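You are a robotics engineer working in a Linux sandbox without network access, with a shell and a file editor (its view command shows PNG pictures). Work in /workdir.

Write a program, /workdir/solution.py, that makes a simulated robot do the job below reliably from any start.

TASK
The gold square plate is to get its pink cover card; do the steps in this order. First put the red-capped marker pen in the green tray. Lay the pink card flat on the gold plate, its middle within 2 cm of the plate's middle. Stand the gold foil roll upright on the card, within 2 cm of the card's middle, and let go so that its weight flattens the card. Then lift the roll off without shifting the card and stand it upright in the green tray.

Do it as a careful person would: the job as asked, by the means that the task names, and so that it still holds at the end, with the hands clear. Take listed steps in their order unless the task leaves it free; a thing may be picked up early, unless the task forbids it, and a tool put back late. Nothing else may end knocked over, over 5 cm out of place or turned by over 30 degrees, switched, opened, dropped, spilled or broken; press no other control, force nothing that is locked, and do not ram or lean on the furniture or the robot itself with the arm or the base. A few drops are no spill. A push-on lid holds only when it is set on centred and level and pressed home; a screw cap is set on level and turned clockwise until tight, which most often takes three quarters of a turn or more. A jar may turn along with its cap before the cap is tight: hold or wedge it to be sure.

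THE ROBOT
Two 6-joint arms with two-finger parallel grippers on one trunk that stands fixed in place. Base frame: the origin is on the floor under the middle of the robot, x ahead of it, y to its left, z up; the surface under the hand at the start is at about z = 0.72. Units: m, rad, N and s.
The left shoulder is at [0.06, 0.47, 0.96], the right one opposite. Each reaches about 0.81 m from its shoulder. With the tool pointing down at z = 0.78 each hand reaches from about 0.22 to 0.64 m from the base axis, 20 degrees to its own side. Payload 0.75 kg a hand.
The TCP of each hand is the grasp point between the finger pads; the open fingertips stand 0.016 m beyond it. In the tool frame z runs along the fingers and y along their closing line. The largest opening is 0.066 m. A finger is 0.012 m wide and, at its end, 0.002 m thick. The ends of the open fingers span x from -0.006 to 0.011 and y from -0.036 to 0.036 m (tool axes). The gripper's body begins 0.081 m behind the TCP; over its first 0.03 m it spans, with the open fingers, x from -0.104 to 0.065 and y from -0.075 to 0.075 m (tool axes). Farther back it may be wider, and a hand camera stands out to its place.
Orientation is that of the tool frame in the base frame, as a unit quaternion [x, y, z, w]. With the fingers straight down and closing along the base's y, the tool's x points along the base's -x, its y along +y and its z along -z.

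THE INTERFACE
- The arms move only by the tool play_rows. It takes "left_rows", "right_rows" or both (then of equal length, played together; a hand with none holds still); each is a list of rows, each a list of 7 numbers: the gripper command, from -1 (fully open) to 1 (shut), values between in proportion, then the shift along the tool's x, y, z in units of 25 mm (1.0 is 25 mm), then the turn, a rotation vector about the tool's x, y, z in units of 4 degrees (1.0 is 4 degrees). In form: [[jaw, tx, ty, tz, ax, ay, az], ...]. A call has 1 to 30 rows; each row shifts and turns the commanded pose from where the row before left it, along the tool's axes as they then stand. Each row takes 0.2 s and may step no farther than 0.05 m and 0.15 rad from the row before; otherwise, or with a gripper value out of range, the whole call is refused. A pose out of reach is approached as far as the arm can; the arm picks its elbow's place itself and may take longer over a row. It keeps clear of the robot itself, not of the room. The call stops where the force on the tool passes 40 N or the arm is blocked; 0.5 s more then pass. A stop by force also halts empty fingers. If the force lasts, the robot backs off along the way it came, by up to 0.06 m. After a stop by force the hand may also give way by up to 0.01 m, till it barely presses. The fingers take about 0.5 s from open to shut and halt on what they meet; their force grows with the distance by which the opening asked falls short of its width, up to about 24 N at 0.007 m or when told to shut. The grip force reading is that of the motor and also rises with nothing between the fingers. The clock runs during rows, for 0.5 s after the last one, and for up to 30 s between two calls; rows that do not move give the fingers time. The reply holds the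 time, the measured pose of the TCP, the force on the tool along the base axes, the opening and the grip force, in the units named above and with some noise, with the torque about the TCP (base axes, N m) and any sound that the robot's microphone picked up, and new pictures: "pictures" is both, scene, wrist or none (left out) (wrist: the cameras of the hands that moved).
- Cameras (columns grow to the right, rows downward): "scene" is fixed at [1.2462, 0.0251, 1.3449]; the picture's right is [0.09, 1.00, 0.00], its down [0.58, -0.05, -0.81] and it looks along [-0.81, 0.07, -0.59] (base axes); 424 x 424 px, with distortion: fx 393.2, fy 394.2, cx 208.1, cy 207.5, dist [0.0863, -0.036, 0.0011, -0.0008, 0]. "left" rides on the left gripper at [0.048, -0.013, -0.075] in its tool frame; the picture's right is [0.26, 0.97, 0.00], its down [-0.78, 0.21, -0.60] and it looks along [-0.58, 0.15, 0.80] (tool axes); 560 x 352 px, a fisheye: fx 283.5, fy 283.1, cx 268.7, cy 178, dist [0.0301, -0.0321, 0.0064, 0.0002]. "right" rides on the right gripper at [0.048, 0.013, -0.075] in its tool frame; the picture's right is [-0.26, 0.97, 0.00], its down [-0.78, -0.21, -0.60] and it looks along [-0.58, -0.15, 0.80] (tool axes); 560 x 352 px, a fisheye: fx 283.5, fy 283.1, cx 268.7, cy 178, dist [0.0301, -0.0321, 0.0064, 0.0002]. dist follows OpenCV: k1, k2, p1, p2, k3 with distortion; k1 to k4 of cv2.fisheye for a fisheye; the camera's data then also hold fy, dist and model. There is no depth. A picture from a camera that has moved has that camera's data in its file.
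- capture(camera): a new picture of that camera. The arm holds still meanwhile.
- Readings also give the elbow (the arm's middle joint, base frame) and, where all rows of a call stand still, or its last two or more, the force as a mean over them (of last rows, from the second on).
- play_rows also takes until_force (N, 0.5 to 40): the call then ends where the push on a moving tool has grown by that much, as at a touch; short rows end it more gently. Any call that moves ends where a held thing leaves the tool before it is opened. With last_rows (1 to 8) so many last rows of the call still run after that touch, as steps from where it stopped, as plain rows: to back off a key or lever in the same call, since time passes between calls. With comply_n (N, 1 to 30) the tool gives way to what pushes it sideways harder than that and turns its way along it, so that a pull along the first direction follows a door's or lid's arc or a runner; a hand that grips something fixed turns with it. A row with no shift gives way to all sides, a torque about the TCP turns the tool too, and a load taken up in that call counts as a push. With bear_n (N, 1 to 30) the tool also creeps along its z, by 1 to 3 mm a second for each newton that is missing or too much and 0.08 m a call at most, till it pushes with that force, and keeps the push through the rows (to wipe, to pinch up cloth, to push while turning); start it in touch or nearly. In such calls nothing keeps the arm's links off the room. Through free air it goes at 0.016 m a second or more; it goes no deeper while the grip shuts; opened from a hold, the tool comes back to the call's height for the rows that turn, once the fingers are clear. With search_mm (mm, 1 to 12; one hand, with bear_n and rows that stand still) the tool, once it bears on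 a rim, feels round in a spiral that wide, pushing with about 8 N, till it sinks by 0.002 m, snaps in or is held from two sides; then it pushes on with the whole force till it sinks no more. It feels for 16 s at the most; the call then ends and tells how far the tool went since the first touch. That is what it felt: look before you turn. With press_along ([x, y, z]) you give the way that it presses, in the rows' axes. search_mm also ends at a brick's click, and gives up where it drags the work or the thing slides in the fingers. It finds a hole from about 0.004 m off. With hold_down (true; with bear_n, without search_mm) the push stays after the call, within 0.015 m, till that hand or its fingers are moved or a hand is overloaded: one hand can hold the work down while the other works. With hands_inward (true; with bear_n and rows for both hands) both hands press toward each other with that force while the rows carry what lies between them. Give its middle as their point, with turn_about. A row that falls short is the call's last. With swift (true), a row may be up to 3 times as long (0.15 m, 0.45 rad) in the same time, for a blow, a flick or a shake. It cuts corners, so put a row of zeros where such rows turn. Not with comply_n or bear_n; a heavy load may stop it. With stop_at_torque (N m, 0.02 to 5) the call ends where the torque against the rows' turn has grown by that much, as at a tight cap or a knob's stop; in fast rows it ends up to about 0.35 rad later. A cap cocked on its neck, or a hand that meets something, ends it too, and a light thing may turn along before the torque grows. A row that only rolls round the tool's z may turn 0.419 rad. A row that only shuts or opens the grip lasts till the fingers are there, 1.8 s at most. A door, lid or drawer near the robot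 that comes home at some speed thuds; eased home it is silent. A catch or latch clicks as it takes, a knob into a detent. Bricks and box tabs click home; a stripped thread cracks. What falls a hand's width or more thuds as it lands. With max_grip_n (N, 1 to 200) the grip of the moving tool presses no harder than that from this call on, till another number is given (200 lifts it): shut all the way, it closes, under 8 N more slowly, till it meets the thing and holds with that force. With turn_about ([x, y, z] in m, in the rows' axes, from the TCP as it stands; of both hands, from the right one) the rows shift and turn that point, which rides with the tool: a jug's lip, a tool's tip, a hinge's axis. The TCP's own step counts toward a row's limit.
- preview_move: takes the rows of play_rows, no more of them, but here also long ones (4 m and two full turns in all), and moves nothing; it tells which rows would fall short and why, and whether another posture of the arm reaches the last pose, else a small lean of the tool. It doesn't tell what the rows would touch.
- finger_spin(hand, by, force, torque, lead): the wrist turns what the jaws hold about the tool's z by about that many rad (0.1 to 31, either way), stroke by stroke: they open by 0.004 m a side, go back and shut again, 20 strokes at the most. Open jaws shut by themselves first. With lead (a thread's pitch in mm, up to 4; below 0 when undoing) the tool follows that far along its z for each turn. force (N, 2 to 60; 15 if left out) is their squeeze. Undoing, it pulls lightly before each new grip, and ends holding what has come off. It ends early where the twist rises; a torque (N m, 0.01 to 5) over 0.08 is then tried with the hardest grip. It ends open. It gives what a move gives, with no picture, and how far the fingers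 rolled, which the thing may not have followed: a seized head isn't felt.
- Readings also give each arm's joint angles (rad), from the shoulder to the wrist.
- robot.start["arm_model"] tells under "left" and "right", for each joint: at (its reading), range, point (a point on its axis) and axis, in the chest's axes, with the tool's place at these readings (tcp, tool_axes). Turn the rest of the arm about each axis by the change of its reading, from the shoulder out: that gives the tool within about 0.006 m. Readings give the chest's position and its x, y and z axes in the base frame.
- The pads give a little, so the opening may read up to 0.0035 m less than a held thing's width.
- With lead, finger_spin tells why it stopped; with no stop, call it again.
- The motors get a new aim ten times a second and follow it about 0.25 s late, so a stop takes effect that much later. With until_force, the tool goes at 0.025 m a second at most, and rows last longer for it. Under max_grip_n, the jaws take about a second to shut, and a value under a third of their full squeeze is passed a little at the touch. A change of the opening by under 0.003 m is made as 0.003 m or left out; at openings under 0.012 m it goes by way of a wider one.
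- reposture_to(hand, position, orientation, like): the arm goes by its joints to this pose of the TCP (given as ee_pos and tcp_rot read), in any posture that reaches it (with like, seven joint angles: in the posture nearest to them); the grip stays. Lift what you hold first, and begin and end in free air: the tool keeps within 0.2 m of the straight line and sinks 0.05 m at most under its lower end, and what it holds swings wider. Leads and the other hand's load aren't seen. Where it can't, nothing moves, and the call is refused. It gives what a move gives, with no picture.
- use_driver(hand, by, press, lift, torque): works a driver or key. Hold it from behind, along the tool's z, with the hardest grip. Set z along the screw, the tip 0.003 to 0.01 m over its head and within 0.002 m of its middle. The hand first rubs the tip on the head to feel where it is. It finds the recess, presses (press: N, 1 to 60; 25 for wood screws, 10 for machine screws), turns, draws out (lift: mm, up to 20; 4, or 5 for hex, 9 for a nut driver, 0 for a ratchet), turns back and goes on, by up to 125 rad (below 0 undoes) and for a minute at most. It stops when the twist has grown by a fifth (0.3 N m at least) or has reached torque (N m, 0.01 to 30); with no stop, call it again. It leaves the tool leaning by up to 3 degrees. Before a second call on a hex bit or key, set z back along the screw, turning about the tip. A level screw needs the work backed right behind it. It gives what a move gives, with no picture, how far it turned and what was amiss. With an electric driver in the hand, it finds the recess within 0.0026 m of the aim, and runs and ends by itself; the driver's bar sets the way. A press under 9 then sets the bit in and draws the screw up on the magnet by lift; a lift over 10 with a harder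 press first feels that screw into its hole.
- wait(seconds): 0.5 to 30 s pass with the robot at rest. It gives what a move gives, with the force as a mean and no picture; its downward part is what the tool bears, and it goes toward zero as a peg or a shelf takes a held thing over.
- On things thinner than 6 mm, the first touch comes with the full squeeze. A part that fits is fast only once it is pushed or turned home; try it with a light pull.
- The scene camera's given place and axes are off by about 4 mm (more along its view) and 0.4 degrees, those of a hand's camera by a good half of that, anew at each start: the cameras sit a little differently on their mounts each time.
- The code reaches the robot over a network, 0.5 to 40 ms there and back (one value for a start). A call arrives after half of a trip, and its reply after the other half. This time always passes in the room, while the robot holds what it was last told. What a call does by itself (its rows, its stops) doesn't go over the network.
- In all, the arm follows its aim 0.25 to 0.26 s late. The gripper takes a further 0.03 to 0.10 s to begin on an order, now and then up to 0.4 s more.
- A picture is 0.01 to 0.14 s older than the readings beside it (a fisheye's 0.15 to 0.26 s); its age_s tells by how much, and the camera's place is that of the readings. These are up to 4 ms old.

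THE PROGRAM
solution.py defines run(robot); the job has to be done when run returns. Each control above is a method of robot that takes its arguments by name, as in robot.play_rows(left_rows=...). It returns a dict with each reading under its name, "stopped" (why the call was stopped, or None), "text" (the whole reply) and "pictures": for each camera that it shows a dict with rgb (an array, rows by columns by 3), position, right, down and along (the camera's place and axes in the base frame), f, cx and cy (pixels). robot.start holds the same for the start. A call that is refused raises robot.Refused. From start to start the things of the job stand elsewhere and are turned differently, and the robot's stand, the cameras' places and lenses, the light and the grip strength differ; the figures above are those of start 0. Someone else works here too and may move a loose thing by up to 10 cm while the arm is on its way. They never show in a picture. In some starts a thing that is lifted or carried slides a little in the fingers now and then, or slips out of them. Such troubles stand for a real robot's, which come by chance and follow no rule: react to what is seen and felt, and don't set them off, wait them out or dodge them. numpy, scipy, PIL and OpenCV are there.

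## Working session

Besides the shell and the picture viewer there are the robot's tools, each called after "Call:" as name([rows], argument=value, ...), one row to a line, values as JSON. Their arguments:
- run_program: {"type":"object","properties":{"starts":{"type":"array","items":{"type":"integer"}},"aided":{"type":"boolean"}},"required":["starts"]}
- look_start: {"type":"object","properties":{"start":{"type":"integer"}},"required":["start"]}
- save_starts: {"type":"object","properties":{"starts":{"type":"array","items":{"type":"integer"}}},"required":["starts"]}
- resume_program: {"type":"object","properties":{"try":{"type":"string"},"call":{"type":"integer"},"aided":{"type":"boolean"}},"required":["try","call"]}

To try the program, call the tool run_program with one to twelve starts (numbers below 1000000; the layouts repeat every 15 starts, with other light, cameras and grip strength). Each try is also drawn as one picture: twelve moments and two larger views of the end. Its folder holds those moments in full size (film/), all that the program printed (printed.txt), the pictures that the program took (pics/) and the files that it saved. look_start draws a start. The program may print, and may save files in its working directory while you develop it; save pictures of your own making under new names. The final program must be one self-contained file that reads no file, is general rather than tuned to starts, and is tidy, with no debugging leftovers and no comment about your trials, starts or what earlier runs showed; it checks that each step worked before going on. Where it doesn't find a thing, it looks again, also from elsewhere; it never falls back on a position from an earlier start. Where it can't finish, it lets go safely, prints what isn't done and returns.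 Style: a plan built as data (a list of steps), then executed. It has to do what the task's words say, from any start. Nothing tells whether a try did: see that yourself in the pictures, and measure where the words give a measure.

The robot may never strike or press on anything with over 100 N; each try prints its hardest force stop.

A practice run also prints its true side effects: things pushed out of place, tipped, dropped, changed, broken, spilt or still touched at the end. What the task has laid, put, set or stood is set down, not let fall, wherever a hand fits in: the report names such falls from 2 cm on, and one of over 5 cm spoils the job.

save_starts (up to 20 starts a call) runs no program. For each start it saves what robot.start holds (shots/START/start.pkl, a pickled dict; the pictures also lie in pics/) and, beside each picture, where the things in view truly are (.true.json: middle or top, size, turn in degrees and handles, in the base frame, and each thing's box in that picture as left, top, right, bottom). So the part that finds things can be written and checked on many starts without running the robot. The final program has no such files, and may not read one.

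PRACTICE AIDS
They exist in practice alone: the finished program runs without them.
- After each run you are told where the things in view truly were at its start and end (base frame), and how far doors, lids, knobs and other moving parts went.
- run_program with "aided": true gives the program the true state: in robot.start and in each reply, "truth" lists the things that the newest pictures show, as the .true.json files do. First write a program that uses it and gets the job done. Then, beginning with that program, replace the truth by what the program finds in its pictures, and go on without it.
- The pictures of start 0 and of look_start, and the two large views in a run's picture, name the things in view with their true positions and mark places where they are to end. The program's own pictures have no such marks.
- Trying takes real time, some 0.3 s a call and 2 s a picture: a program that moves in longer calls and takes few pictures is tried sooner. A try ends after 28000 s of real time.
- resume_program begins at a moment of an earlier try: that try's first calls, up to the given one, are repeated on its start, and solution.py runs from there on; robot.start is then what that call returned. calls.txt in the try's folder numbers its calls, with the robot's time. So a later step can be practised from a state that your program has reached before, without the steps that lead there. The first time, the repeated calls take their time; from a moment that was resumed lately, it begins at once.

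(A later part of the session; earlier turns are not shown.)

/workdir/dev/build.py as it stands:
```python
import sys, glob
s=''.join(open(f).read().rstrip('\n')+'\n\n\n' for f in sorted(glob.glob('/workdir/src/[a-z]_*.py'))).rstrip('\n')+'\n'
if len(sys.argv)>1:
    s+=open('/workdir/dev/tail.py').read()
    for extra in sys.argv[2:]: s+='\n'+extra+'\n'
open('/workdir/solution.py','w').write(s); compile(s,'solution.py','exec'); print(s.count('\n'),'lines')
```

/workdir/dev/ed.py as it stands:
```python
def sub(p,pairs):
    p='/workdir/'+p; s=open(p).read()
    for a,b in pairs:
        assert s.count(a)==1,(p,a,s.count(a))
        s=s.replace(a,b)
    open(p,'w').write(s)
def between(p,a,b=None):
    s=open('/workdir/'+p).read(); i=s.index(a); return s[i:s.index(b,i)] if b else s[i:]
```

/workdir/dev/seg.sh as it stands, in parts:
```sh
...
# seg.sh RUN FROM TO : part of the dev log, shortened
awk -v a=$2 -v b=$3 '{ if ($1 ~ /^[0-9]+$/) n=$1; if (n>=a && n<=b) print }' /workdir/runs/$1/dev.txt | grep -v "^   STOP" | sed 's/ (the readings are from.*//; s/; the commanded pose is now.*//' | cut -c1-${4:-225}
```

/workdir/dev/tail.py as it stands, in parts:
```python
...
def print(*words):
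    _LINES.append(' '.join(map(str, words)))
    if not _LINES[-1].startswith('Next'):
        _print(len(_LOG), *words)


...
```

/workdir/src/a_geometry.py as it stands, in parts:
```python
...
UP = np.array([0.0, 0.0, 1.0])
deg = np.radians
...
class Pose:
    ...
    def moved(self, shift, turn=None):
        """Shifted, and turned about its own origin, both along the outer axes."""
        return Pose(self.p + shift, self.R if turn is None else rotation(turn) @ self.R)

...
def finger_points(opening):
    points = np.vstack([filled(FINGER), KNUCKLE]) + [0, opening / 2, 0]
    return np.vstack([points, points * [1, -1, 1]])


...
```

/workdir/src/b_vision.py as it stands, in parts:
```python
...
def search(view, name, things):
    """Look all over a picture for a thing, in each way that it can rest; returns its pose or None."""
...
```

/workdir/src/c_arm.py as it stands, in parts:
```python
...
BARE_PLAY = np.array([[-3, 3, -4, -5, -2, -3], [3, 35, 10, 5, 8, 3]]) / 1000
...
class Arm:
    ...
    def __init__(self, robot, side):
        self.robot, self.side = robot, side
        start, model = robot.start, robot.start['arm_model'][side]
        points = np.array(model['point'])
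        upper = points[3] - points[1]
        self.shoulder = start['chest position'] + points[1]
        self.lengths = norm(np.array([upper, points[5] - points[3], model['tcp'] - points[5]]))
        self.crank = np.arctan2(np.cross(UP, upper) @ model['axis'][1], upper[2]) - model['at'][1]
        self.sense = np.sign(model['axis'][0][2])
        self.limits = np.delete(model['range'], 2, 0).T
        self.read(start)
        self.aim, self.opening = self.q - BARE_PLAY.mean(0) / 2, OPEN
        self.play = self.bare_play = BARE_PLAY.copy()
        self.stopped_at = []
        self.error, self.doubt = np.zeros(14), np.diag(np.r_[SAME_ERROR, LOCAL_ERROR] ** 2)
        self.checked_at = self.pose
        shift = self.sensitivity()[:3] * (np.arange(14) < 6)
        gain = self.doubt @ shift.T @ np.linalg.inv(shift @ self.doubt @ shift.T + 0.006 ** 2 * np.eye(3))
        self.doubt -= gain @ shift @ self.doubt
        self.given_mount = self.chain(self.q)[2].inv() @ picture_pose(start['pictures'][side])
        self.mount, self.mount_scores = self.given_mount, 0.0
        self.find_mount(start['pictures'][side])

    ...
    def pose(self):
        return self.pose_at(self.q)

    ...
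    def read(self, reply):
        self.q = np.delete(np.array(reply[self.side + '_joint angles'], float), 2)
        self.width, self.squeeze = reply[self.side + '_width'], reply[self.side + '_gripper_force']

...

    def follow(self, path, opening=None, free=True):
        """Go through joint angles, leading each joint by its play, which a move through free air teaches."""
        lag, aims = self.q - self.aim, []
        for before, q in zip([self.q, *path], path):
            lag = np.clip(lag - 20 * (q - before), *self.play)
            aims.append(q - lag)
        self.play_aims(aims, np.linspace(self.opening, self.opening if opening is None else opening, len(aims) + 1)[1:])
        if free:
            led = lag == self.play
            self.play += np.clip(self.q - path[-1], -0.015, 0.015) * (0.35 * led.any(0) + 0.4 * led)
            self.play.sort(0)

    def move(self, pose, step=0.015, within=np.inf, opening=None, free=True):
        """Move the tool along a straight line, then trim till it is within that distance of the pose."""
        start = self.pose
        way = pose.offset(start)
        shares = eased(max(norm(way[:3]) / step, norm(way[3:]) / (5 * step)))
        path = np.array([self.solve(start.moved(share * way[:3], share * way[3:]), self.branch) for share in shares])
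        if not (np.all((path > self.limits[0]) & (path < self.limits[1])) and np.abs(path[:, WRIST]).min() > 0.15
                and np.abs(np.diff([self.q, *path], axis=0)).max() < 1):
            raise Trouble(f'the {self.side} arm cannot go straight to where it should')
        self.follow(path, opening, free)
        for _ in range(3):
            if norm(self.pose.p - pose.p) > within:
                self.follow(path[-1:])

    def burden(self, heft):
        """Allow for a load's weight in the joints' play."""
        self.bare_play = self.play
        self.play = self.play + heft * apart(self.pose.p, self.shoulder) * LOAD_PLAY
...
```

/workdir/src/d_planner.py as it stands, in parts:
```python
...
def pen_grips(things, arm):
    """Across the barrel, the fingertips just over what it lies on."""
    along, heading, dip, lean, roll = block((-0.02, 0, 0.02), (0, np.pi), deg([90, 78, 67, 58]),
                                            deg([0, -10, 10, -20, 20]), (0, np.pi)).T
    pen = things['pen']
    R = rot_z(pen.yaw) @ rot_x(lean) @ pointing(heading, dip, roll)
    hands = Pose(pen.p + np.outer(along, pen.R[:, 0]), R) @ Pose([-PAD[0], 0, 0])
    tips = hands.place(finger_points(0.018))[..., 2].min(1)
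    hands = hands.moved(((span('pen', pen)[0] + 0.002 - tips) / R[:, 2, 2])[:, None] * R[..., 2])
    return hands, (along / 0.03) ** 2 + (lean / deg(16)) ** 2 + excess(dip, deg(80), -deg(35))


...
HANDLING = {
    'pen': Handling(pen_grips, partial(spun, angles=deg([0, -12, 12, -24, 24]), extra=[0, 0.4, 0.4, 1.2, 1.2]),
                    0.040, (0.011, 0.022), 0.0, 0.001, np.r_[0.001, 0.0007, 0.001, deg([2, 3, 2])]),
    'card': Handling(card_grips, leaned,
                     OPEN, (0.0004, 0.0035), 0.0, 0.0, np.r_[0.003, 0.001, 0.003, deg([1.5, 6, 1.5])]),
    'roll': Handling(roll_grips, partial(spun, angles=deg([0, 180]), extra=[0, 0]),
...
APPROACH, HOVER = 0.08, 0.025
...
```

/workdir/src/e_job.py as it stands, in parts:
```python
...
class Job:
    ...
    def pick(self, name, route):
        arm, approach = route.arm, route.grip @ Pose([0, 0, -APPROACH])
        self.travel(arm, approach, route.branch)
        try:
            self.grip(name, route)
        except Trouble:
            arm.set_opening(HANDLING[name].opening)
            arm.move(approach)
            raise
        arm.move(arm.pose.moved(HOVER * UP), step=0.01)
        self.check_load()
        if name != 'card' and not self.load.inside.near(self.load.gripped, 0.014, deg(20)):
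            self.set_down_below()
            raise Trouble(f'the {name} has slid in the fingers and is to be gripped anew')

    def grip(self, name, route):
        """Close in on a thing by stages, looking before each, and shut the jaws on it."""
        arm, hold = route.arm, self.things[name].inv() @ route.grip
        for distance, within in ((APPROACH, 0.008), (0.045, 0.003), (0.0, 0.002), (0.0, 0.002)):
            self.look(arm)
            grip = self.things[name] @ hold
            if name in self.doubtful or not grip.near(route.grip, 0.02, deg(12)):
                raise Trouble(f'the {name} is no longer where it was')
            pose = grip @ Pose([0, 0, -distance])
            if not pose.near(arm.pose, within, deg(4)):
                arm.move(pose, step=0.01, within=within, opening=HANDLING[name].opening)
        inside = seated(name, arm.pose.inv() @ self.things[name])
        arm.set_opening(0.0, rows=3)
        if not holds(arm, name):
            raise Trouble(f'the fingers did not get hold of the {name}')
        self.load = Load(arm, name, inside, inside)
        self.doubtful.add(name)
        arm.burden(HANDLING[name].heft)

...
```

```bash
cd /workdir && for f in runs/01[0256]_*/dev.txt; do awk -v f=$f '/jaw 0 ->/{w=$6; getline; if ($3=="move") print f, w, $0}' $f; done | sed 's/runs\///; s/\/dev.txt//; s/move \(left\|right\) to \[[^]]*\]//; s/ w .*play/ play/' | awk '{print}' | cut -c1-130 | python3 -c "
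import sys,re
import numpy as np
R={}
for l in sys.stdin:
    w=float(l.split()[1].split('/')[0]); e=np.array(re.search(r'err \[([^]]*)\]',l).group(1).split(),float)
    k='card' if w<5 else 'pen' if w<30 else 'roll'; R.setdefault(k,[]).append(e)
    if np.hypot(*e[:2])>6 or e[2]<-8: print(k,l.strip())
for k,v in R.items(): v=np.array(v); print(k,len(v),'xy',np.percentile(np.hypot(v[:,0],v[:,1]),[50,90,100]).round(1),'z',np.percentile(v[:,2],[0,10,50,90,100]).round(1))
"
```

```text
pen 012_start0 18.9/23.5    43  61.7  err [-0.5 -3.7 -9.6] [-0.7  0.8 -0. ] play [ 8.  1. 53. 18.]
card 012_start0 1.5/24.0    77 117.4  err [-0.4 -0.1 -8.3] [ 0.2  0.6 -0.2] play [ 17. -10.  49.   5.]
card 012_start10 1.4/22.7    47  66.1  err [ -1.8   0.5 -10.1] [ 0.3  1.  -0.3] play [10. -6. 48. 13.]
pen 012_start11 15.6/31.0    49  67.7  err [ -1.6  -3.5 -12.7] [-1.1  0.5  0.1] play [ 5. -7. 36.  6.]
pen 012_start13 15.7/29.5    16  22.6  err [-2.8  3.2 -9.5] [0.9 0.6 0.1] play [ 7. -4. 37.  4.]
pen 012_start13 15.7/29.8    45  62.9  err [ -1.5  -3.3 -12.5] [-0.9  0.5 -0.2] play [ 3. -4. 35.  3.]
pen 012_start8 15.4/33.7    65  91.9  err [ -1.1  -3.  -12.4] [-0.8  0.2  0.1] play [-2.  4. 33. 14.]
card 012_start8 1.1/33.4    95 135.7  err [-1.6  1.4 -8.6] [0.5 0.4 0.2] play [ 5. -4. 37.  5.]
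pen 016_start16 15.5/33.6    24  30.2  err [-18.1  -2.5 -23.3] [-1.7  1.6  0.7] play [-12.  -8.  29.   4.]
pen 016_start17 15.7/20.1    31  45.4  err [-3.5 -2.3 -9.8] [-0.4  0.7  0.1] play [ 2.  5. 35.  8.]
pen 016_start19 15.5/32.6    18  26.3  err [ -3.1   4.5 -14.2] [1.3 1.4 0.1] play [ 1. -8. 35. 14.]
card 016_start19 1.2/33.1    87 126.5  err [ -3.7   3.  -16.3] [ 0.7  1.3 -0.2] play [13.  4. 41. 14.]
card 016_start21 1.4/33.0    54  75.1  err [ -3.3  -0.1 -11.5] [ 0.3  0.9 -0.3] play [16. -4. 45.  6.]
pen 016_start23 15.6/33.5    55  80.0  err [ -1.9  -4.3 -12.6] [-1.   0.8 -0.1] play [ 3. -5. 36.  7.]
pen 016_start26 15.5/32.8    47  67.7  err [-1.4 -2.5 -8.5] [-0.5  0.5 -0.2] play [ 9. -8. 44. -7.]
pen 27 xy [ 2.9  4.8 18.3] z [-23.3 -12.6  -6.5  -1.1   0. ]
card 19 xy [1.2 2.5 4.8] z [-16.3 -10.4  -4.4  -0.6   0.6]
roll 49 xy [1.8 3.3 5.2] z [-3.5 -1.4  3.3 11.4 15.1]
```

```bash
cd /workdir && python3 - <<'EOF'
exec(open('/workdir/dev/ed.py').read())
p='src/c_arm.py'
sub(p,[("""    def follow(self, path, opening=None, free=True):
        \"\"\"Go through joint angles, leading each joint by its play, which a move through free air teaches.\"\"\"
""","""    def follow(self, path, opening=None):
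        \"\"\"Go through joint angles, leading each joint by its play, and learn that play from where they end.\"\"\"
"""),
("""        if free:
            led = lag == self.play
            self.play += np.clip(self.q - path[-1], -0.015, 0.015) * (0.35 * led.any(0) + 0.4 * led)
            self.play.sort(0)
""","""        led = lag == self.play
        self.play = np.sort(self.play + np.clip(self.q - path[-1], -0.015, 0.015) * (0.35 * led.any(0) + 0.4 * led), 0)
"""),
("""        \"\"\"Move the tool along a straight line, then trim till it is within that distance of the pose.\"\"\"
        start = self.pose
""","""        \"\"\"Move the tool along a straight line, then trim till it is within that distance of the pose.

        What a move teaches of the joints' play is kept only if it ends in free air.
        \"\"\"
        start, play = self.pose, self.play
"""),
("        self.follow(path, opening, free)\n","        self.follow(path, opening)\n"),
("""                self.follow(path[-1:])

""","""                self.follow(path[-1:])
        if not free:
            self.play = play

"""),
("self.play = self.bare_play = BARE_PLAY.copy()","self.play = self.bare_play = BARE_PLAY"),
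])
p='src/e_job.py'
sub(p,[("opening=HANDLING[name].opening)\n        inside","opening=HANDLING[name].opening, free=distance > 0)\n        inside"),
("arm.move(arm.pose.moved(HOVER * UP), step=0.01)","arm.move(arm.pose.moved(HOVER * UP), step=0.01, within=0.012)")])
p='src/d_planner.py'
sub(p,[("finger_points(0.018)","finger_points(0.026)"),("(lean / deg(16)) ** 2","(lean / deg(12)) ** 2")])
EOF
python3 dev/build.py dev "ATTEMPTS = 14"; (python3 dev/t_plan.py 0 8 > /tmp/a.txt & python3 dev/t_plan.py 8 15 > /tmp/b.txt; wait); cat /tmp/a.txt /tmp/b.txt | grep "pen \|layout\|no way" | cut -c1-170
```

```text
1600 lines
layout 0
    pen        right 0.4s cost 3.8 dip 58>58 [ 1.05  1.09  0.95 -0.07  0.55  0.12] [ 0.59  1.09  0.94 -0.28  0.59  0.49] [ 0.65 -0.12  0.73]
layout 1
    pen        right 0.5s cost 2.7 dip 65>65 [ 1.    1.11  0.86  0.31  0.82 -1.16] [ 0.56  1.06  0.96  0.44  1.27 -2.39] [ 0.46 -0.1   0.73]
layout 2
    pen        right 0.2s cost 0.6 dip 78>78 [0.84 0.95 1.16 0.22 0.94 1.97] [0.37 1.05 0.94 0.2  1.05 2.04] [ 0.6  -0.22  0.73]
layout 3
    pen        right 0.3s cost 1.8 dip 65>65 [0.89 1.09 0.9  0.3  0.78 2.02] [0.42 1.02 1.05 0.22 0.67 2.25] [ 0.63 -0.18  0.73]
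layout 4
    pen  relay left  0.8s cost 3.0 dip 67>67 [ 0.73  1.08  0.92 -0.44  1.04  1.42] [ 0.8   1.02  1.04  0.44  0.91 -1.28] [0.43 0.   0.73]
    pen        right 0.3s cost 0.8 dip 78>78 [ 0.88  1.03  0.98  0.11  0.94 -0.48] [ 0.52  0.72  1.61  0.09  0.61 -0.31] [ 0.49 -0.21  0.73]
layout 5
    pen  relay left  1.2s cost 2.7 dip 78>73 [ 0.52  0.78  1.52 -0.28  0.82 -1.61] [ 0.92  1.11  0.84 -0.22  0.97 -1.57] [0.47 0.   0.73]
    pen        right 0.2s cost 0.7 dip 67>67 [ 0.9   1.02  1.05 -0.22  0.71  0.52] [ 0.45  1.    1.07 -0.16  0.69  0.35] [ 0.63 -0.22  0.73]
layout 6
    pen        right 0.2s cost 0.5 dip 90>90 [ 0.88  0.99  1.05 -0.    1.1  -0.29] [ 0.4   0.77  1.5  -0.    0.87 -0.79] [ 0.5  -0.29  0.73]
layout 7
    pen  relay left  1.2s cost 2.3 dip 78>73 [0.55 0.89 1.27 0.02 1.18 0.09] [0.74 1.04 0.98 0.27 0.94 1.36] [0.47 0.03 0.73]
    pen        right 0.2s cost 1.1 dip 67>67 [ 0.9   1.09  0.89 -0.06  0.76  0.15] [ 0.53  1.05  0.96 -0.09  0.73  0.22] [ 0.62 -0.16  0.73]
layout 8
    pen  relay left  1.4s cost 3.1 dip 78>78 [ 0.45  0.67  1.74 -0.05  0.93 -0.17] [ 0.97  0.98  1.1  -0.24  1.06 -1.53] [0.41 0.05 0.73]
    pen        right 0.7s cost 0.5 dip 67>67 [ 1.04  1.01  1.07 -0.3   0.72 -2.43] [ 0.73  0.95  1.18 -0.35  0.7  -2.32] [ 0.54 -0.1   0.73]
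layout 9
    pen        left  0.2s cost 2.6 dip 58>58 [ 0.94  0.83  1.53 -0.19  1.31 -0.25] [0.71 1.12 0.89 0.38 0.65 2.46] [ 0.54 -0.02  0.73]
layout 10
    pen        right 0.1s cost 0.8 dip 78>78 [ 0.8   0.75  1.57  0.09  0.62 -0.31] [ 0.4   1.05  0.94  0.09  0.97 -0.43] [ 0.61 -0.22  0.73]
layout 11
    pen  relay left  2.0s cost 0.8 dip 78>78 [ 0.66  0.55  2.01 -0.29  0.7   2.29] [ 0.98  0.94  1.16 -0.21  1.14  2.12] [0.38 0.06 0.73]
    pen        right 0.4s cost 1.1 dip 67>67 [ 1.02  0.98  1.12  0.01  0.63 -0.03] [ 0.72  0.81  1.47 -0.53  0.87  1.76] [ 0.48 -0.2   0.73]
layout 12
    pen        left  0.4s cost 3.6 dip 74>65 [ 1.05  0.96  1.14  0.2   1.25 -0.01] [0.64 1.08 0.91 0.09 0.72 1.86] [0.57 0.04 0.73]
layout 13
    pen  relay left  1.0s cost 2.3 dip 78>73 [ 0.7   0.8   1.47  0.11  0.68 -0.4 ] [ 0.96  1.01  1.03 -0.17  0.84  1.35] [ 0.43 -0.01  0.73]
    pen        right 0.2s cost 0.4 dip 78>78 [ 0.95  0.98  1.09 -0.17  0.91 -2.37] [ 0.63  1.    1.05 -0.17  0.95 -2.32] [ 0.55 -0.15  0.73]
layout 14
    pen        left  0.1s cost 2.2 dip 58>58 [ 0.21  0.5   2.37 -0.45  0.79 -0.22] [-0.23  0.82  1.53  0.83  0.71  1.38] [0.6  0.47 0.73]
```

Call:
run_program(starts=[18,20,22,27,28,30,31,32,34,36,39,44], aided=true)

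```text
start 18: the program ran to its end; ended at 201 s after 150 calls; force stops 0; side effects: none; picture: runs/017_start18/film.png
truly, at the start (base frame, m): marker pen middle [0.432, 0.061, 0.729], turned -77.0 degrees; tray middle [0.618, -0.148, 0.737], turned -70.0 degrees; lot card middle [0.652, 0.302, 0.804], turned -34.0 degrees; blanking plate middle [0.58, 0.181, 0.724], turned 118.0 degrees; foil roll middle [0.652, 0.302, 0.761], turned -34.0 degrees
truly, at the end (base frame, m): marker pen middle [0.631, -0.181, 0.733], turned -115.0 degrees; tray middle [0.617, -0.149, 0.737], turned -70.0 degrees; lot card middle [0.58, 0.179, 0.73], turned -49.0 degrees; blanking plate middle [0.58, 0.181, 0.724], turned 118.0 degrees; foil roll middle [0.581, -0.104, 0.765], turned -90.0 degrees
150 The job is done.

start 20: the program ran to its end; ended at 264 s after 194 calls; force stops 0; side effects: none; picture: runs/017_start20/film.png
truly, at the start (base frame, m): marker pen middle [0.506, 0.268, 0.729], turned -133.0 degrees; tray middle [0.601, -0.199, 0.737], turned -34.0 degrees; lot card middle [0.596, 0.418, 0.804], turned 143.0 degrees; blanking plate middle [0.491, 0.129, 0.724], turned 31.0 degrees; foil roll middle [0.596, 0.418, 0.761], turned 143.0 degrees
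truly, at the end (base frame, m): marker pen middle [0.616, -0.222, 0.733], turned -170.0 degrees; tray middle [0.6, -0.199, 0.737], turned -35.0 degrees; lot card middle [0.491, 0.127, 0.73], turned 117.0 degrees; blanking plate middle [0.491, 0.129, 0.724], turned 31.0 degrees; foil roll middle [0.566, -0.15, 0.765], turned 61.0 degrees
12 the pen is no longer where it was
194 The job is done.

start 22: the program ran to its end; ended at 292 s after 202 calls; force stops 0; side effects: none; picture: runs/017_start22/film.png
truly, at the start (base frame, m): marker pen middle [0.46, 0.219, 0.729], turned 154.0 degrees; tray middle [0.633, -0.127, 0.737], turned -114.0 degrees; lot card middle [0.612, 0.315, 0.804], turned -41.0 degrees; blanking plate middle [0.633, 0.093, 0.724], turned 28.0 degrees; foil roll middle [0.612, 0.315, 0.761], turned -41.0 degrees
truly, at the end (base frame, m): marker pen middle [0.62, -0.159, 0.733], turned -160.0 degrees; tray middle [0.632, -0.128, 0.737], turned -114.0 degrees; lot card middle [0.635, 0.094, 0.73], turned -10.0 degrees; blanking plate middle [0.633, 0.093, 0.724], turned 28.0 degrees; foil roll middle [0.622, -0.105, 0.765], turned -41.0 degrees
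12 the pen is no longer where it was
202 The job is done.

start 27: the program ran to its end; ended at 184 s after 129 calls; force stops 0; side effects: none; picture: runs/017_start27/film.png
truly, at the start (base frame, m): marker pen middle [0.258, 0.036, 0.729], turned 125.0 degrees; tray middle [0.59, 0.027, 0.737], turned 90.0 degrees; lot card middle [0.328, 0.281, 0.804], turned 59.0 degrees; blanking plate middle [0.347, 0.103, 0.724], turned 84.0 degrees; foil roll middle [0.328, 0.281, 0.761], turned 59.0 degrees; dusty plate middle [0.536, 0.313, 0.724], turned -135.0 degrees
truly, at the end (base frame, m): marker pen middle [0.571, 0.046, 0.733], turned -106.0 degrees; tray middle [0.59, 0.027, 0.737], turned 90.0 degrees; lot card middle [0.347, 0.105, 0.73], turned 49.0 degrees; blanking plate middle [0.347, 0.103, 0.724], turned 84.0 degrees; foil roll middle [0.588, -0.044, 0.765], turned 96.0 degrees; dusty plate middle [0.536, 0.313, 0.724], turned -135.0 degrees
129 The job is done.

start 28: the program ran to its end; ended at 264 s after 187 calls; force stops 0; side effects: none; picture: runs/017_start28/film.png
truly, at the start (base frame, m): marker pen middle [0.452, 0.122, 0.729], turned -59.0 degrees; tray middle [0.538, -0.172, 0.737], turned 9.0 degrees; lot card middle [0.699, 0.213, 0.804], turned 156.0 degrees; blanking plate middle [0.605, 0.073, 0.724], turned -29.0 degrees; foil roll middle [0.699, 0.213, 0.761], turned 156.0 degrees
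truly, at the end (base frame, m): marker pen middle [0.553, -0.152, 0.733], turned -6.0 degrees; tray middle [0.538, -0.172, 0.737], turned 9.0 degrees; lot card middle [0.606, 0.074, 0.73], turned 118.0 degrees; blanking plate middle [0.605, 0.073, 0.724], turned -29.0 degrees; foil roll middle [0.488, -0.2, 0.765], turned 96.0 degrees
187 The job is done.

start 30: the program did not end by itself; ended at 170 s after 115 calls; force stops 0; side effects: lot card doesn't lie flat; foil roll was let fall 2 cm into its place; picture: runs/017_start30/film.png
truly, at the start (base frame, m): marker pen middle [0.412, 0.123, 0.729], turned -124.0 degrees; tray middle [0.675, -0.142, 0.737], turned 137.0 degrees; lot card middle [0.684, 0.324, 0.804], turned -85.0 degrees; blanking plate middle [0.612, 0.085, 0.724], turned 34.0 degrees; foil roll middle [0.684, 0.324, 0.761], turned -85.0 degrees
truly, at the end (base frame, m): marker pen middle [0.65, -0.114, 0.733], turned -178.0 degrees; tray middle [0.675, -0.142, 0.737], turned 137.0 degrees; lot card middle [0.63, 0.057, 0.732], turned -79.0 degrees; blanking plate middle [0.612, 0.085, 0.724], turned 34.0 degrees; foil roll middle [0.646, 0.039, 0.771], turned -123.0 degrees
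111    STOP 111 stopped in row 5 (left hand): the held thing left the tool; the commanded pose is now the measured one
112    STOP 112 stopped (left hand): the held thing left the tool; the commanded pose is now the measured one
112 the left arm stopped: stopped (left hand): the held thing left the tool; the commanded pose is now the measured one

start 31: the program ran to its end; ended at 195 s after 133 calls; force stops 0; side effects: none; picture: runs/017_start31/film.png
truly, at the start (base frame, m): marker pen middle [0.362, 0.117, 0.729], turned -68.0 degrees; tray middle [0.471, -0.122, 0.737], turned -7.0 degrees; lot card middle [0.638, 0.27, 0.804], turned 158.0 degrees; blanking plate middle [0.488, 0.234, 0.724], turned -63.0 degrees; foil roll middle [0.638, 0.27, 0.761], turned 158.0 degrees
truly, at the end (base frame, m): marker pen middle [0.472, -0.109, 0.733], turned -25.0 degrees; tray middle [0.47, -0.123, 0.737], turned -7.0 degrees; lot card middle [0.49, 0.232, 0.73], turned 133.0 degrees; blanking plate middle [0.488, 0.234, 0.724], turned -63.0 degrees; foil roll middle [0.398, -0.134, 0.765], turned 76.0 degrees
133 The job is done.

start 32: the program ran to its end; ended at 210 s after 163 calls; force stops 0; side effects: none; picture: runs/017_start32/film.png
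truly, at the start (base frame, m): marker pen middle [0.404, -0.026, 0.729], turned 108.0 degrees; tray middle [0.615, -0.218, 0.737], turned 94.0 degrees; lot card middle [0.369, 0.222, 0.804], turned 66.0 degrees; blanking plate middle [0.581, 0.085, 0.724], turned 60.0 degrees; foil roll middle [0.369, 0.222, 0.761], turned 66.0 degrees
truly, at the end (base frame, m): marker pen middle [0.599, -0.222, 0.733], turned 79.0 degrees; tray middle [0.614, -0.218, 0.737], turned 94.0 degrees; lot card middle [0.581, 0.083, 0.73], turned 103.0 degrees; blanking plate middle [0.581, 0.085, 0.724], turned 60.0 degrees; foil roll middle [0.636, -0.274, 0.765], turned -40.0 degrees
163 The job is done.

start 34: the program ran to its end; ended at 244 s after 170 calls; force stops 0; side effects: none; picture: runs/017_start34/film.png
truly, at the start (base frame, m): marker pen middle [0.552, 0.132, 0.729], turned 28.0 degrees; tray middle [0.451, -0.213, 0.737], turned -1.0 degrees; lot card middle [0.728, 0.325, 0.804], turned -121.0 degrees; blanking plate middle [0.545, -0.017, 0.724], turned 89.0 degrees; foil roll middle [0.728, 0.325, 0.761], turned -121.0 degrees
truly, at the end (base frame, m): marker pen middle [0.467, -0.193, 0.733], turned -16.0 degrees; tray middle [0.451, -0.213, 0.737], turned -1.0 degrees; lot card middle [0.547, -0.015, 0.73], turned -168.0 degrees; blanking plate middle [0.545, -0.017, 0.724], turned 89.0 degrees; foil roll middle [0.399, -0.233, 0.765], turned -88.0 degrees
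10 the pen is no longer where it was
170 The job is done.

start 36: the program ran to its end; ended at 211 s after 155 calls; force stops 0; side effects: none; picture: runs/017_start36/film.png
truly, at the start (base frame, m): marker pen middle [0.408, -0.048, 0.729], turned -113.0 degrees; tray middle [0.518, -0.307, 0.737], turned -97.0 degrees; lot card middle [0.67, 0.182, 0.804], turned -66.0 degrees; blanking plate middle [0.531, 0.067, 0.724], turned -131.0 degrees; foil roll middle [0.67, 0.182, 0.761], turned -66.0 degrees; dusty plate middle [0.75, 0.03, 0.724], turned -180.0 degrees
truly, at the end (base frame, m): marker pen middle [0.486, -0.312, 0.733], turned -113.0 degrees; tray middle [0.518, -0.307, 0.737], turned -97.0 degrees; lot card middle [0.528, 0.066, 0.73], turned -75.0 degrees; blanking plate middle [0.531, 0.067, 0.724], turned -131.0 degrees; foil roll middle [0.529, -0.363, 0.765], turned -161.0 degrees
155 The job is done.

start 39: the program ran to its end; ended at 264 s after 181 calls; force stops 0; side effects: none; picture: runs/017_start39/film.png
truly, at the start (base frame, m): marker pen middle [0.302, 0.219, 0.729], turned -74.0 degrees; tray middle [0.57, -0.027, 0.737], turned 129.0 degrees; lot card middle [0.598, 0.38, 0.804], turned 18.0 degrees; blanking plate middle [0.493, 0.397, 0.724], turned -22.0 degrees; foil roll middle [0.598, 0.38, 0.761], turned 18.0 degrees
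truly, at the end (base frame, m): marker pen middle [0.548, -0.029, 0.734], turned -51.0 degrees; tray middle [0.569, -0.026, 0.737], turned 129.0 degrees; lot card middle [0.494, 0.397, 0.73], turned 47.0 degrees; blanking plate middle [0.493, 0.397, 0.724], turned -23.0 degrees; foil roll middle [0.557, 0.051, 0.765], turned 24.0 degrees
8 the pen is no longer where it was
26 the pen has slipped out
27    STOP 27 stopped in row 1 (left hand): the held thing left the tool; the commanded pose is now the measured one
28 the left arm stopped: stopped in row 1 (left hand): the held thing left the tool; the commanded pose is now the measured one
48    STOP 48 stopped in row 17 (left hand): the held thing left the tool; the commanded pose is now the measured one
49 the left arm stopped: stopped in row 17 (left hand): the held thing left the tool; the commanded pose is now the measured one
181 The job is done.

start 44: the program ran to its end; ended at 184 s after 133 calls; force stops 0; side effects: none; picture: runs/017_start44/film.png
truly, at the start (base frame, m): marker pen middle [0.24, 0.511, 0.729], turned 132.0 degrees; tray middle [0.638, 0.468, 0.737], turned -7.0 degrees; lot card middle [0.28, 0.765, 0.804], turned -31.0 degrees; blanking plate middle [0.351, 0.536, 0.724], turned 67.0 degrees; foil roll middle [0.28, 0.765, 0.761], turned -31.0 degrees; dusty plate middle [0.486, 0.698, 0.724], turned -135.0 degrees
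truly, at the end (base frame, m): marker pen middle [0.601, 0.473, 0.733], turned -51.0 degrees; tray middle [0.636, 0.468, 0.737], turned -7.0 degrees; lot card middle [0.351, 0.536, 0.73], turned -106.0 degrees; blanking plate middle [0.351, 0.536, 0.724], turned 67.0 degrees; foil roll middle [0.676, 0.482, 0.765], turned -129.0 degrees; dusty plate middle [0.486, 0.698, 0.724], turned -135.0 degrees
72 the roll is no longer where it was
133 The job is done.
```

```bash
cd /workdir; ls -la runs/017_start30 | head -20; cat runs/017_start30/printed.txt | tail; tail -12 runs/017_start30/calls.txt; ls runs/017_start30/pics | tail -5; python3 dev/slips.py runs/017_start{18,20,22,27,28,31,32,34,36,39,44} | cut -c1-200; python3 dev/check.py runs/017_start{18,20,22,27,28,31,32,34,36,39,44}
```

```text
total 1004
drwxr-xr-x  4 agent agent   4096 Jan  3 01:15 .
drwxr-xr-x 52 agent agent   4096 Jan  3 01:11 ..
-rw-r--r--  1 agent agent   2253 Jan  1  1970 calls.txt
drwxr-xr-x  2 agent agent   4096 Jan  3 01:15 film
-rw-r--r--  1 agent agent 919698 Jan  1  1970 film.png
drwxr-xr-x  2 agent agent   4096 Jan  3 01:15 pics
-rw-r--r--  1 agent agent    349 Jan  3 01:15 printed.txt
-rw-r--r--  1 agent agent  79417 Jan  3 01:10 solution.py
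111    STOP 111 stopped in row 5 (left hand): the held thing left the tool; the commanded pose is now the measured one
112    STOP 112 stopped (left hand): the held thing left the tool; the commanded pose is now the measured one
112 the left arm stopped: stopped (left hand): the held thing left the tool; the commanded pose is now the measured one
104 155.1 s play_rows
105 155.1 s capture
106 155.2 s capture
107 157.3 s play_rows
108 157.3 s capture
109 157.4 s capture
110 159.1 s play_rows
111 161.4 s play_rows
112 162.1 s reposture_to
113 167.8 s play_rows
114 169.6 s play_rows
115 169.6 s capture
120_scene.png
121_left.json
121_left.png
128_scene.json
128_scene.png
== 017_start18
  62 card moved [-1.  0. -7.] tilt 0
== 017_start20
  9 pen moved [86. -8.  0.] tilt 144
  38 pen moved [ 2. -4. -1.] tilt 162
  102 card moved [-1.  1. -5.] tilt 0
== 017_start22
  9 pen moved [-57.  -3.   0.] tilt 0
  33 (grip at 29) held pen shifted tool [-9.1 -2.4 -3.7] world [8.4 5.  2.7] tilt 11 w 15.8 z 0.755
  39 pen moved [ 2. -3. -1.] tilt 0
  97 (grip at 93) held card shifted tool [ 6.3 13.1 12.6] world [ 11.4  -6.4 -14.1] tilt 8 w 1.3 z 0.906
  98 (grip at 93) held card shifted tool [12.5 -7.9  3.4] world [  3.7 -13.8   5.1] tilt 26 w 1.3 z 0.78
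  127 (grip at 123) held roll shifted tool [5.  3.6 7.6] world [ 4.1  1.6 -8.7] tilt 4 w 54.1 z 0.8
  166 roll moved [ 1.  3. -2.] tilt 0
== 017_start27
  116 (grip at 112) held roll shifted tool [-3.8 -7.6  6.7] world [10.1 -0.  -4. ] tilt 8 w 54.8 z 0.839
== 017_start28
  85 (grip at 81) held card shifted tool [-12.3   0.8   3. ] world [11.9  3.5 -2.3] tilt 26 w 1.2 z 0.78
== 017_start31
  30 pen moved [-2. -4.  0.] tilt 19
  64 card moved [ 0.  1. -7.] tilt 0
  121 (grip at 117) held roll shifted tool [8.5 5.7 3. ] world [-0.4  7.2 -7.8] tilt 10 w 54.0 z 0.82
  127 roll moved [ 0.  2. -3.] tilt 0
== 017_start32
  64 card moved [ 0.  1. -7.] tilt 0
  95 roll moved [ 0.  0. -4.] tilt 0
== 017_start34
  7 pen moved [-44.  80.   0.] tilt 172
  62 (grip at 58) held pen shifted tool [-8.2 -2.5  4.6] world [ 8.3 -4.4 -2.4] tilt 177 w 15.5 z 0.775
== 017_start36
  151 pen moved [-17. -26.   0.] tilt 0
== 017_start39
  4 pen moved [22. 56.  1.] tilt 33
  5 pen moved [2. 4. 0.] tilt 35
  6 pen moved [ 5. 19. -1.] tilt 11
  26 (grip at 25) held pen shifted tool [-9.8  7.7 18.1] world [  7.2   3.2 -20.5] tilt 36 w 9.4 z 0.73
27 STOP stopped in row 1 (left hand): the held thing left the tool; the commanded p
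  29 (grip at 25) held pen shifted tool [ -40.2 -174.3  224.3] world [  27.8 -167.3 -231.4] tilt 36 w 0.0 z 0.73
48 STOP stopped in row 17 (left hand): the held thing left the tool; the commanded 
  48 (grip at 44) held pen shifted tool [54.1  0.2 78.6] world [ -6.9 -35.4 -88.3] tilt 54 w 0.0 z 0.73
  50 (grip at 44) held pen shifted tool [-119.4 -300.7  145.9] world [ 109.6 -295.3 -163.5] tilt 54 w 0.0 z 0.73
  51 (grip at 44) held pen shifted tool [-23.1   0.3  11.7] world [ 23.3  -1.4 -11.2] tilt 54 w 0.0 z 0.73
  105 (grip at 101) held card shifted tool [10.3 -1.4  0.4] world [ 7.7 -6.9  0.4] tilt 26 w 1.3 z 0.777
  111 card moved [-1.  1. -7.] tilt 0
== 017_start44
  58 card moved [ 1.  1. -6.] tilt 0
  69 roll moved [ 38. -43.   0.] tilt 0
017_start18    card laid  3.2 end  2.0 | roll on card  2.8 | card shift after 0.0 | tray   1 plate   0 | top force 29 at 20 | calls 150
017_start20    card laid  2.0 end  2.0 | roll on card  1.4 | card shift after 0.0 | tray   1 plate   0 | top force 30 at 36 | calls 194
017_start22    card laid  1.4 end  2.2 | roll on card  2.2 | card shift after 0.0 | tray   1 plate   0 | top force 30 at 188 | calls 202
017_start27    card laid  2.0 end  2.0 | roll on card  2.0 | card shift after 0.0 | tray   0 plate   0 | top force 28 at 30 | calls 129
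017_start28    card laid  1.4 end  1.4 | roll on card  3.2 | card shift after 0.0 | tray   0 plate   0 | top force 28 at 114 | calls 187
017_start31    card laid  2.2 end  2.8 | roll on card  2.2 | card shift after 1.0 | tray   1 plate   0 | top force 34 at 21 | calls 133
017_start32    card laid  2.0 end  2.0 | roll on card  3.2 | card shift after 0.0 | tray   1 plate   0 | top force 28 at 116 | calls 163
017_start34    card laid  2.8 end  2.8 | roll on card  1.0 | card shift after 0.0 | tray   0 plate   0 | top force 29 at 46 | calls 170
017_start36    card laid  3.0 end  3.2 | roll on card  3.2 | card shift after 0.0 | tray   0 plate   0 | top force 27 at 17 | calls 155
017_start39    card laid  1.0 end  1.0 | roll on card  1.4 | card shift after 0.0 | tray   1 plate   0 | top force 31 at 71 | calls 181
017_start44    card laid  0.0 end  0.0 | roll on card  2.0 | card shift after 0.0 | tray   2 plate   0 | top force 24 at 129 | calls 133
```

View /workdir/runs/017_start30/film.png

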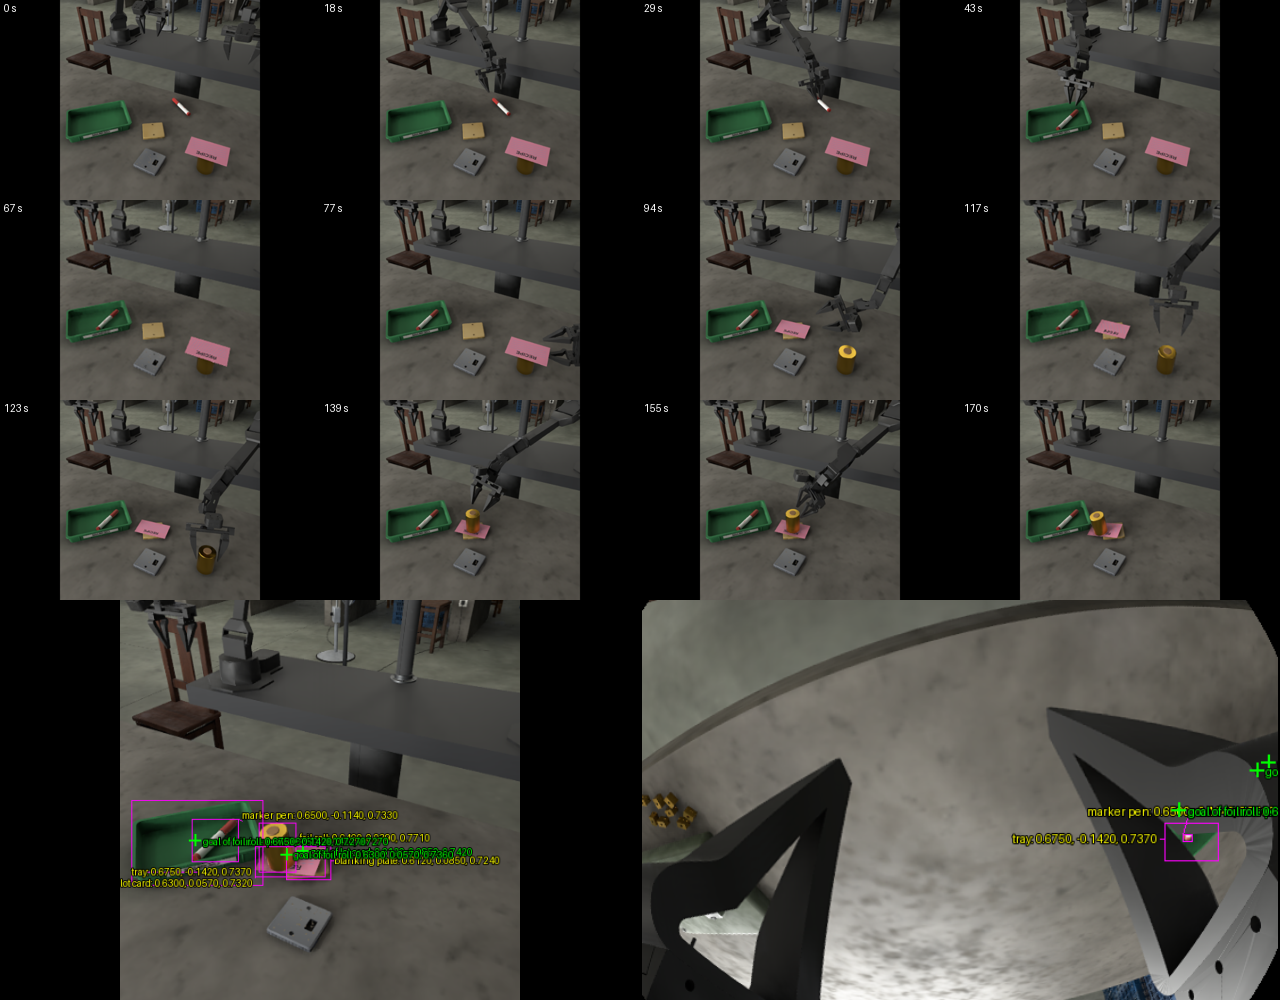

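```bash
cd /workdir && ls runs/017_start30/pics | grep png | tail -12; ls runs/017_start30/film; python3 - <<'EOF'
from PIL import Image
import glob, numpy as np
fs=sorted(glob.glob('/workdir/runs/017_start30/pics/*.png'))[-9:]
ims=[Image.open(f).convert('RGB') for f in fs]
W=Image.new('RGB',(3*600,3*440))
for i,(f,im) in enumerate(zip(fs,ims)):
    a=(255*(np.array(im)/255)**0.7).astype(np.uint8); im=Image.fromarray(a)
    if 'scene' in f: im=im.crop((70,180,230,300)).resize((587,440),Image.BICUBIC)
    W.paste(im,((i%3)*600,(i//3)*440))
W.save('/workdir/pics/m30.png'); print(fs)
EOF
cat runs/017_start30/pics/128_scene.json | head -c 1500
```

```text
107_scene.png
108_left.png
110_scene.png
112_scene.png
113_left.png
114_scene.png
115_left.png
117_scene.png
118_left.png
120_scene.png
121_left.png
128_scene.png
00_0s.png
01_18s.png
02_29s.png
03_43s.png
04_67s.png
05_77s.png
06_94s.png
07_117s.png
08_123s.png
09_139s.png
10_155s.png
11_170s.png
['/workdir/runs/017_start30/pics/112_scene.png', '/workdir/runs/017_start30/pics/113_left.png', '/workdir/runs/017_start30/pics/114_scene.png', '/workdir/runs/017_start30/pics/115_left.png', '/workdir/runs/017_start30/pics/117_scene.png', '/workdir/runs/017_start30/pics/118_left.png', '/workdir/runs/017_start30/pics/120_scene.png', '/workdir/runs/017_start30/pics/121_left.png', '/workdir/runs/017_start30/pics/128_scene.png']
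{"position": [1.1681, 0.4107, 1.3259], "right": [-0.4669, 0.8843, 0.0], "down": [0.5057, 0.267, -0.8203], "along": [-0.7254, -0.383, -0.5719], "f": 451.6, "cx": 208.1, "cy": 207.5, "fy": 452.7, "dist": [0.0863, -0.036, 0.0011, -0.0008, 0], "model": "radial", "age_s": 0.103}
```

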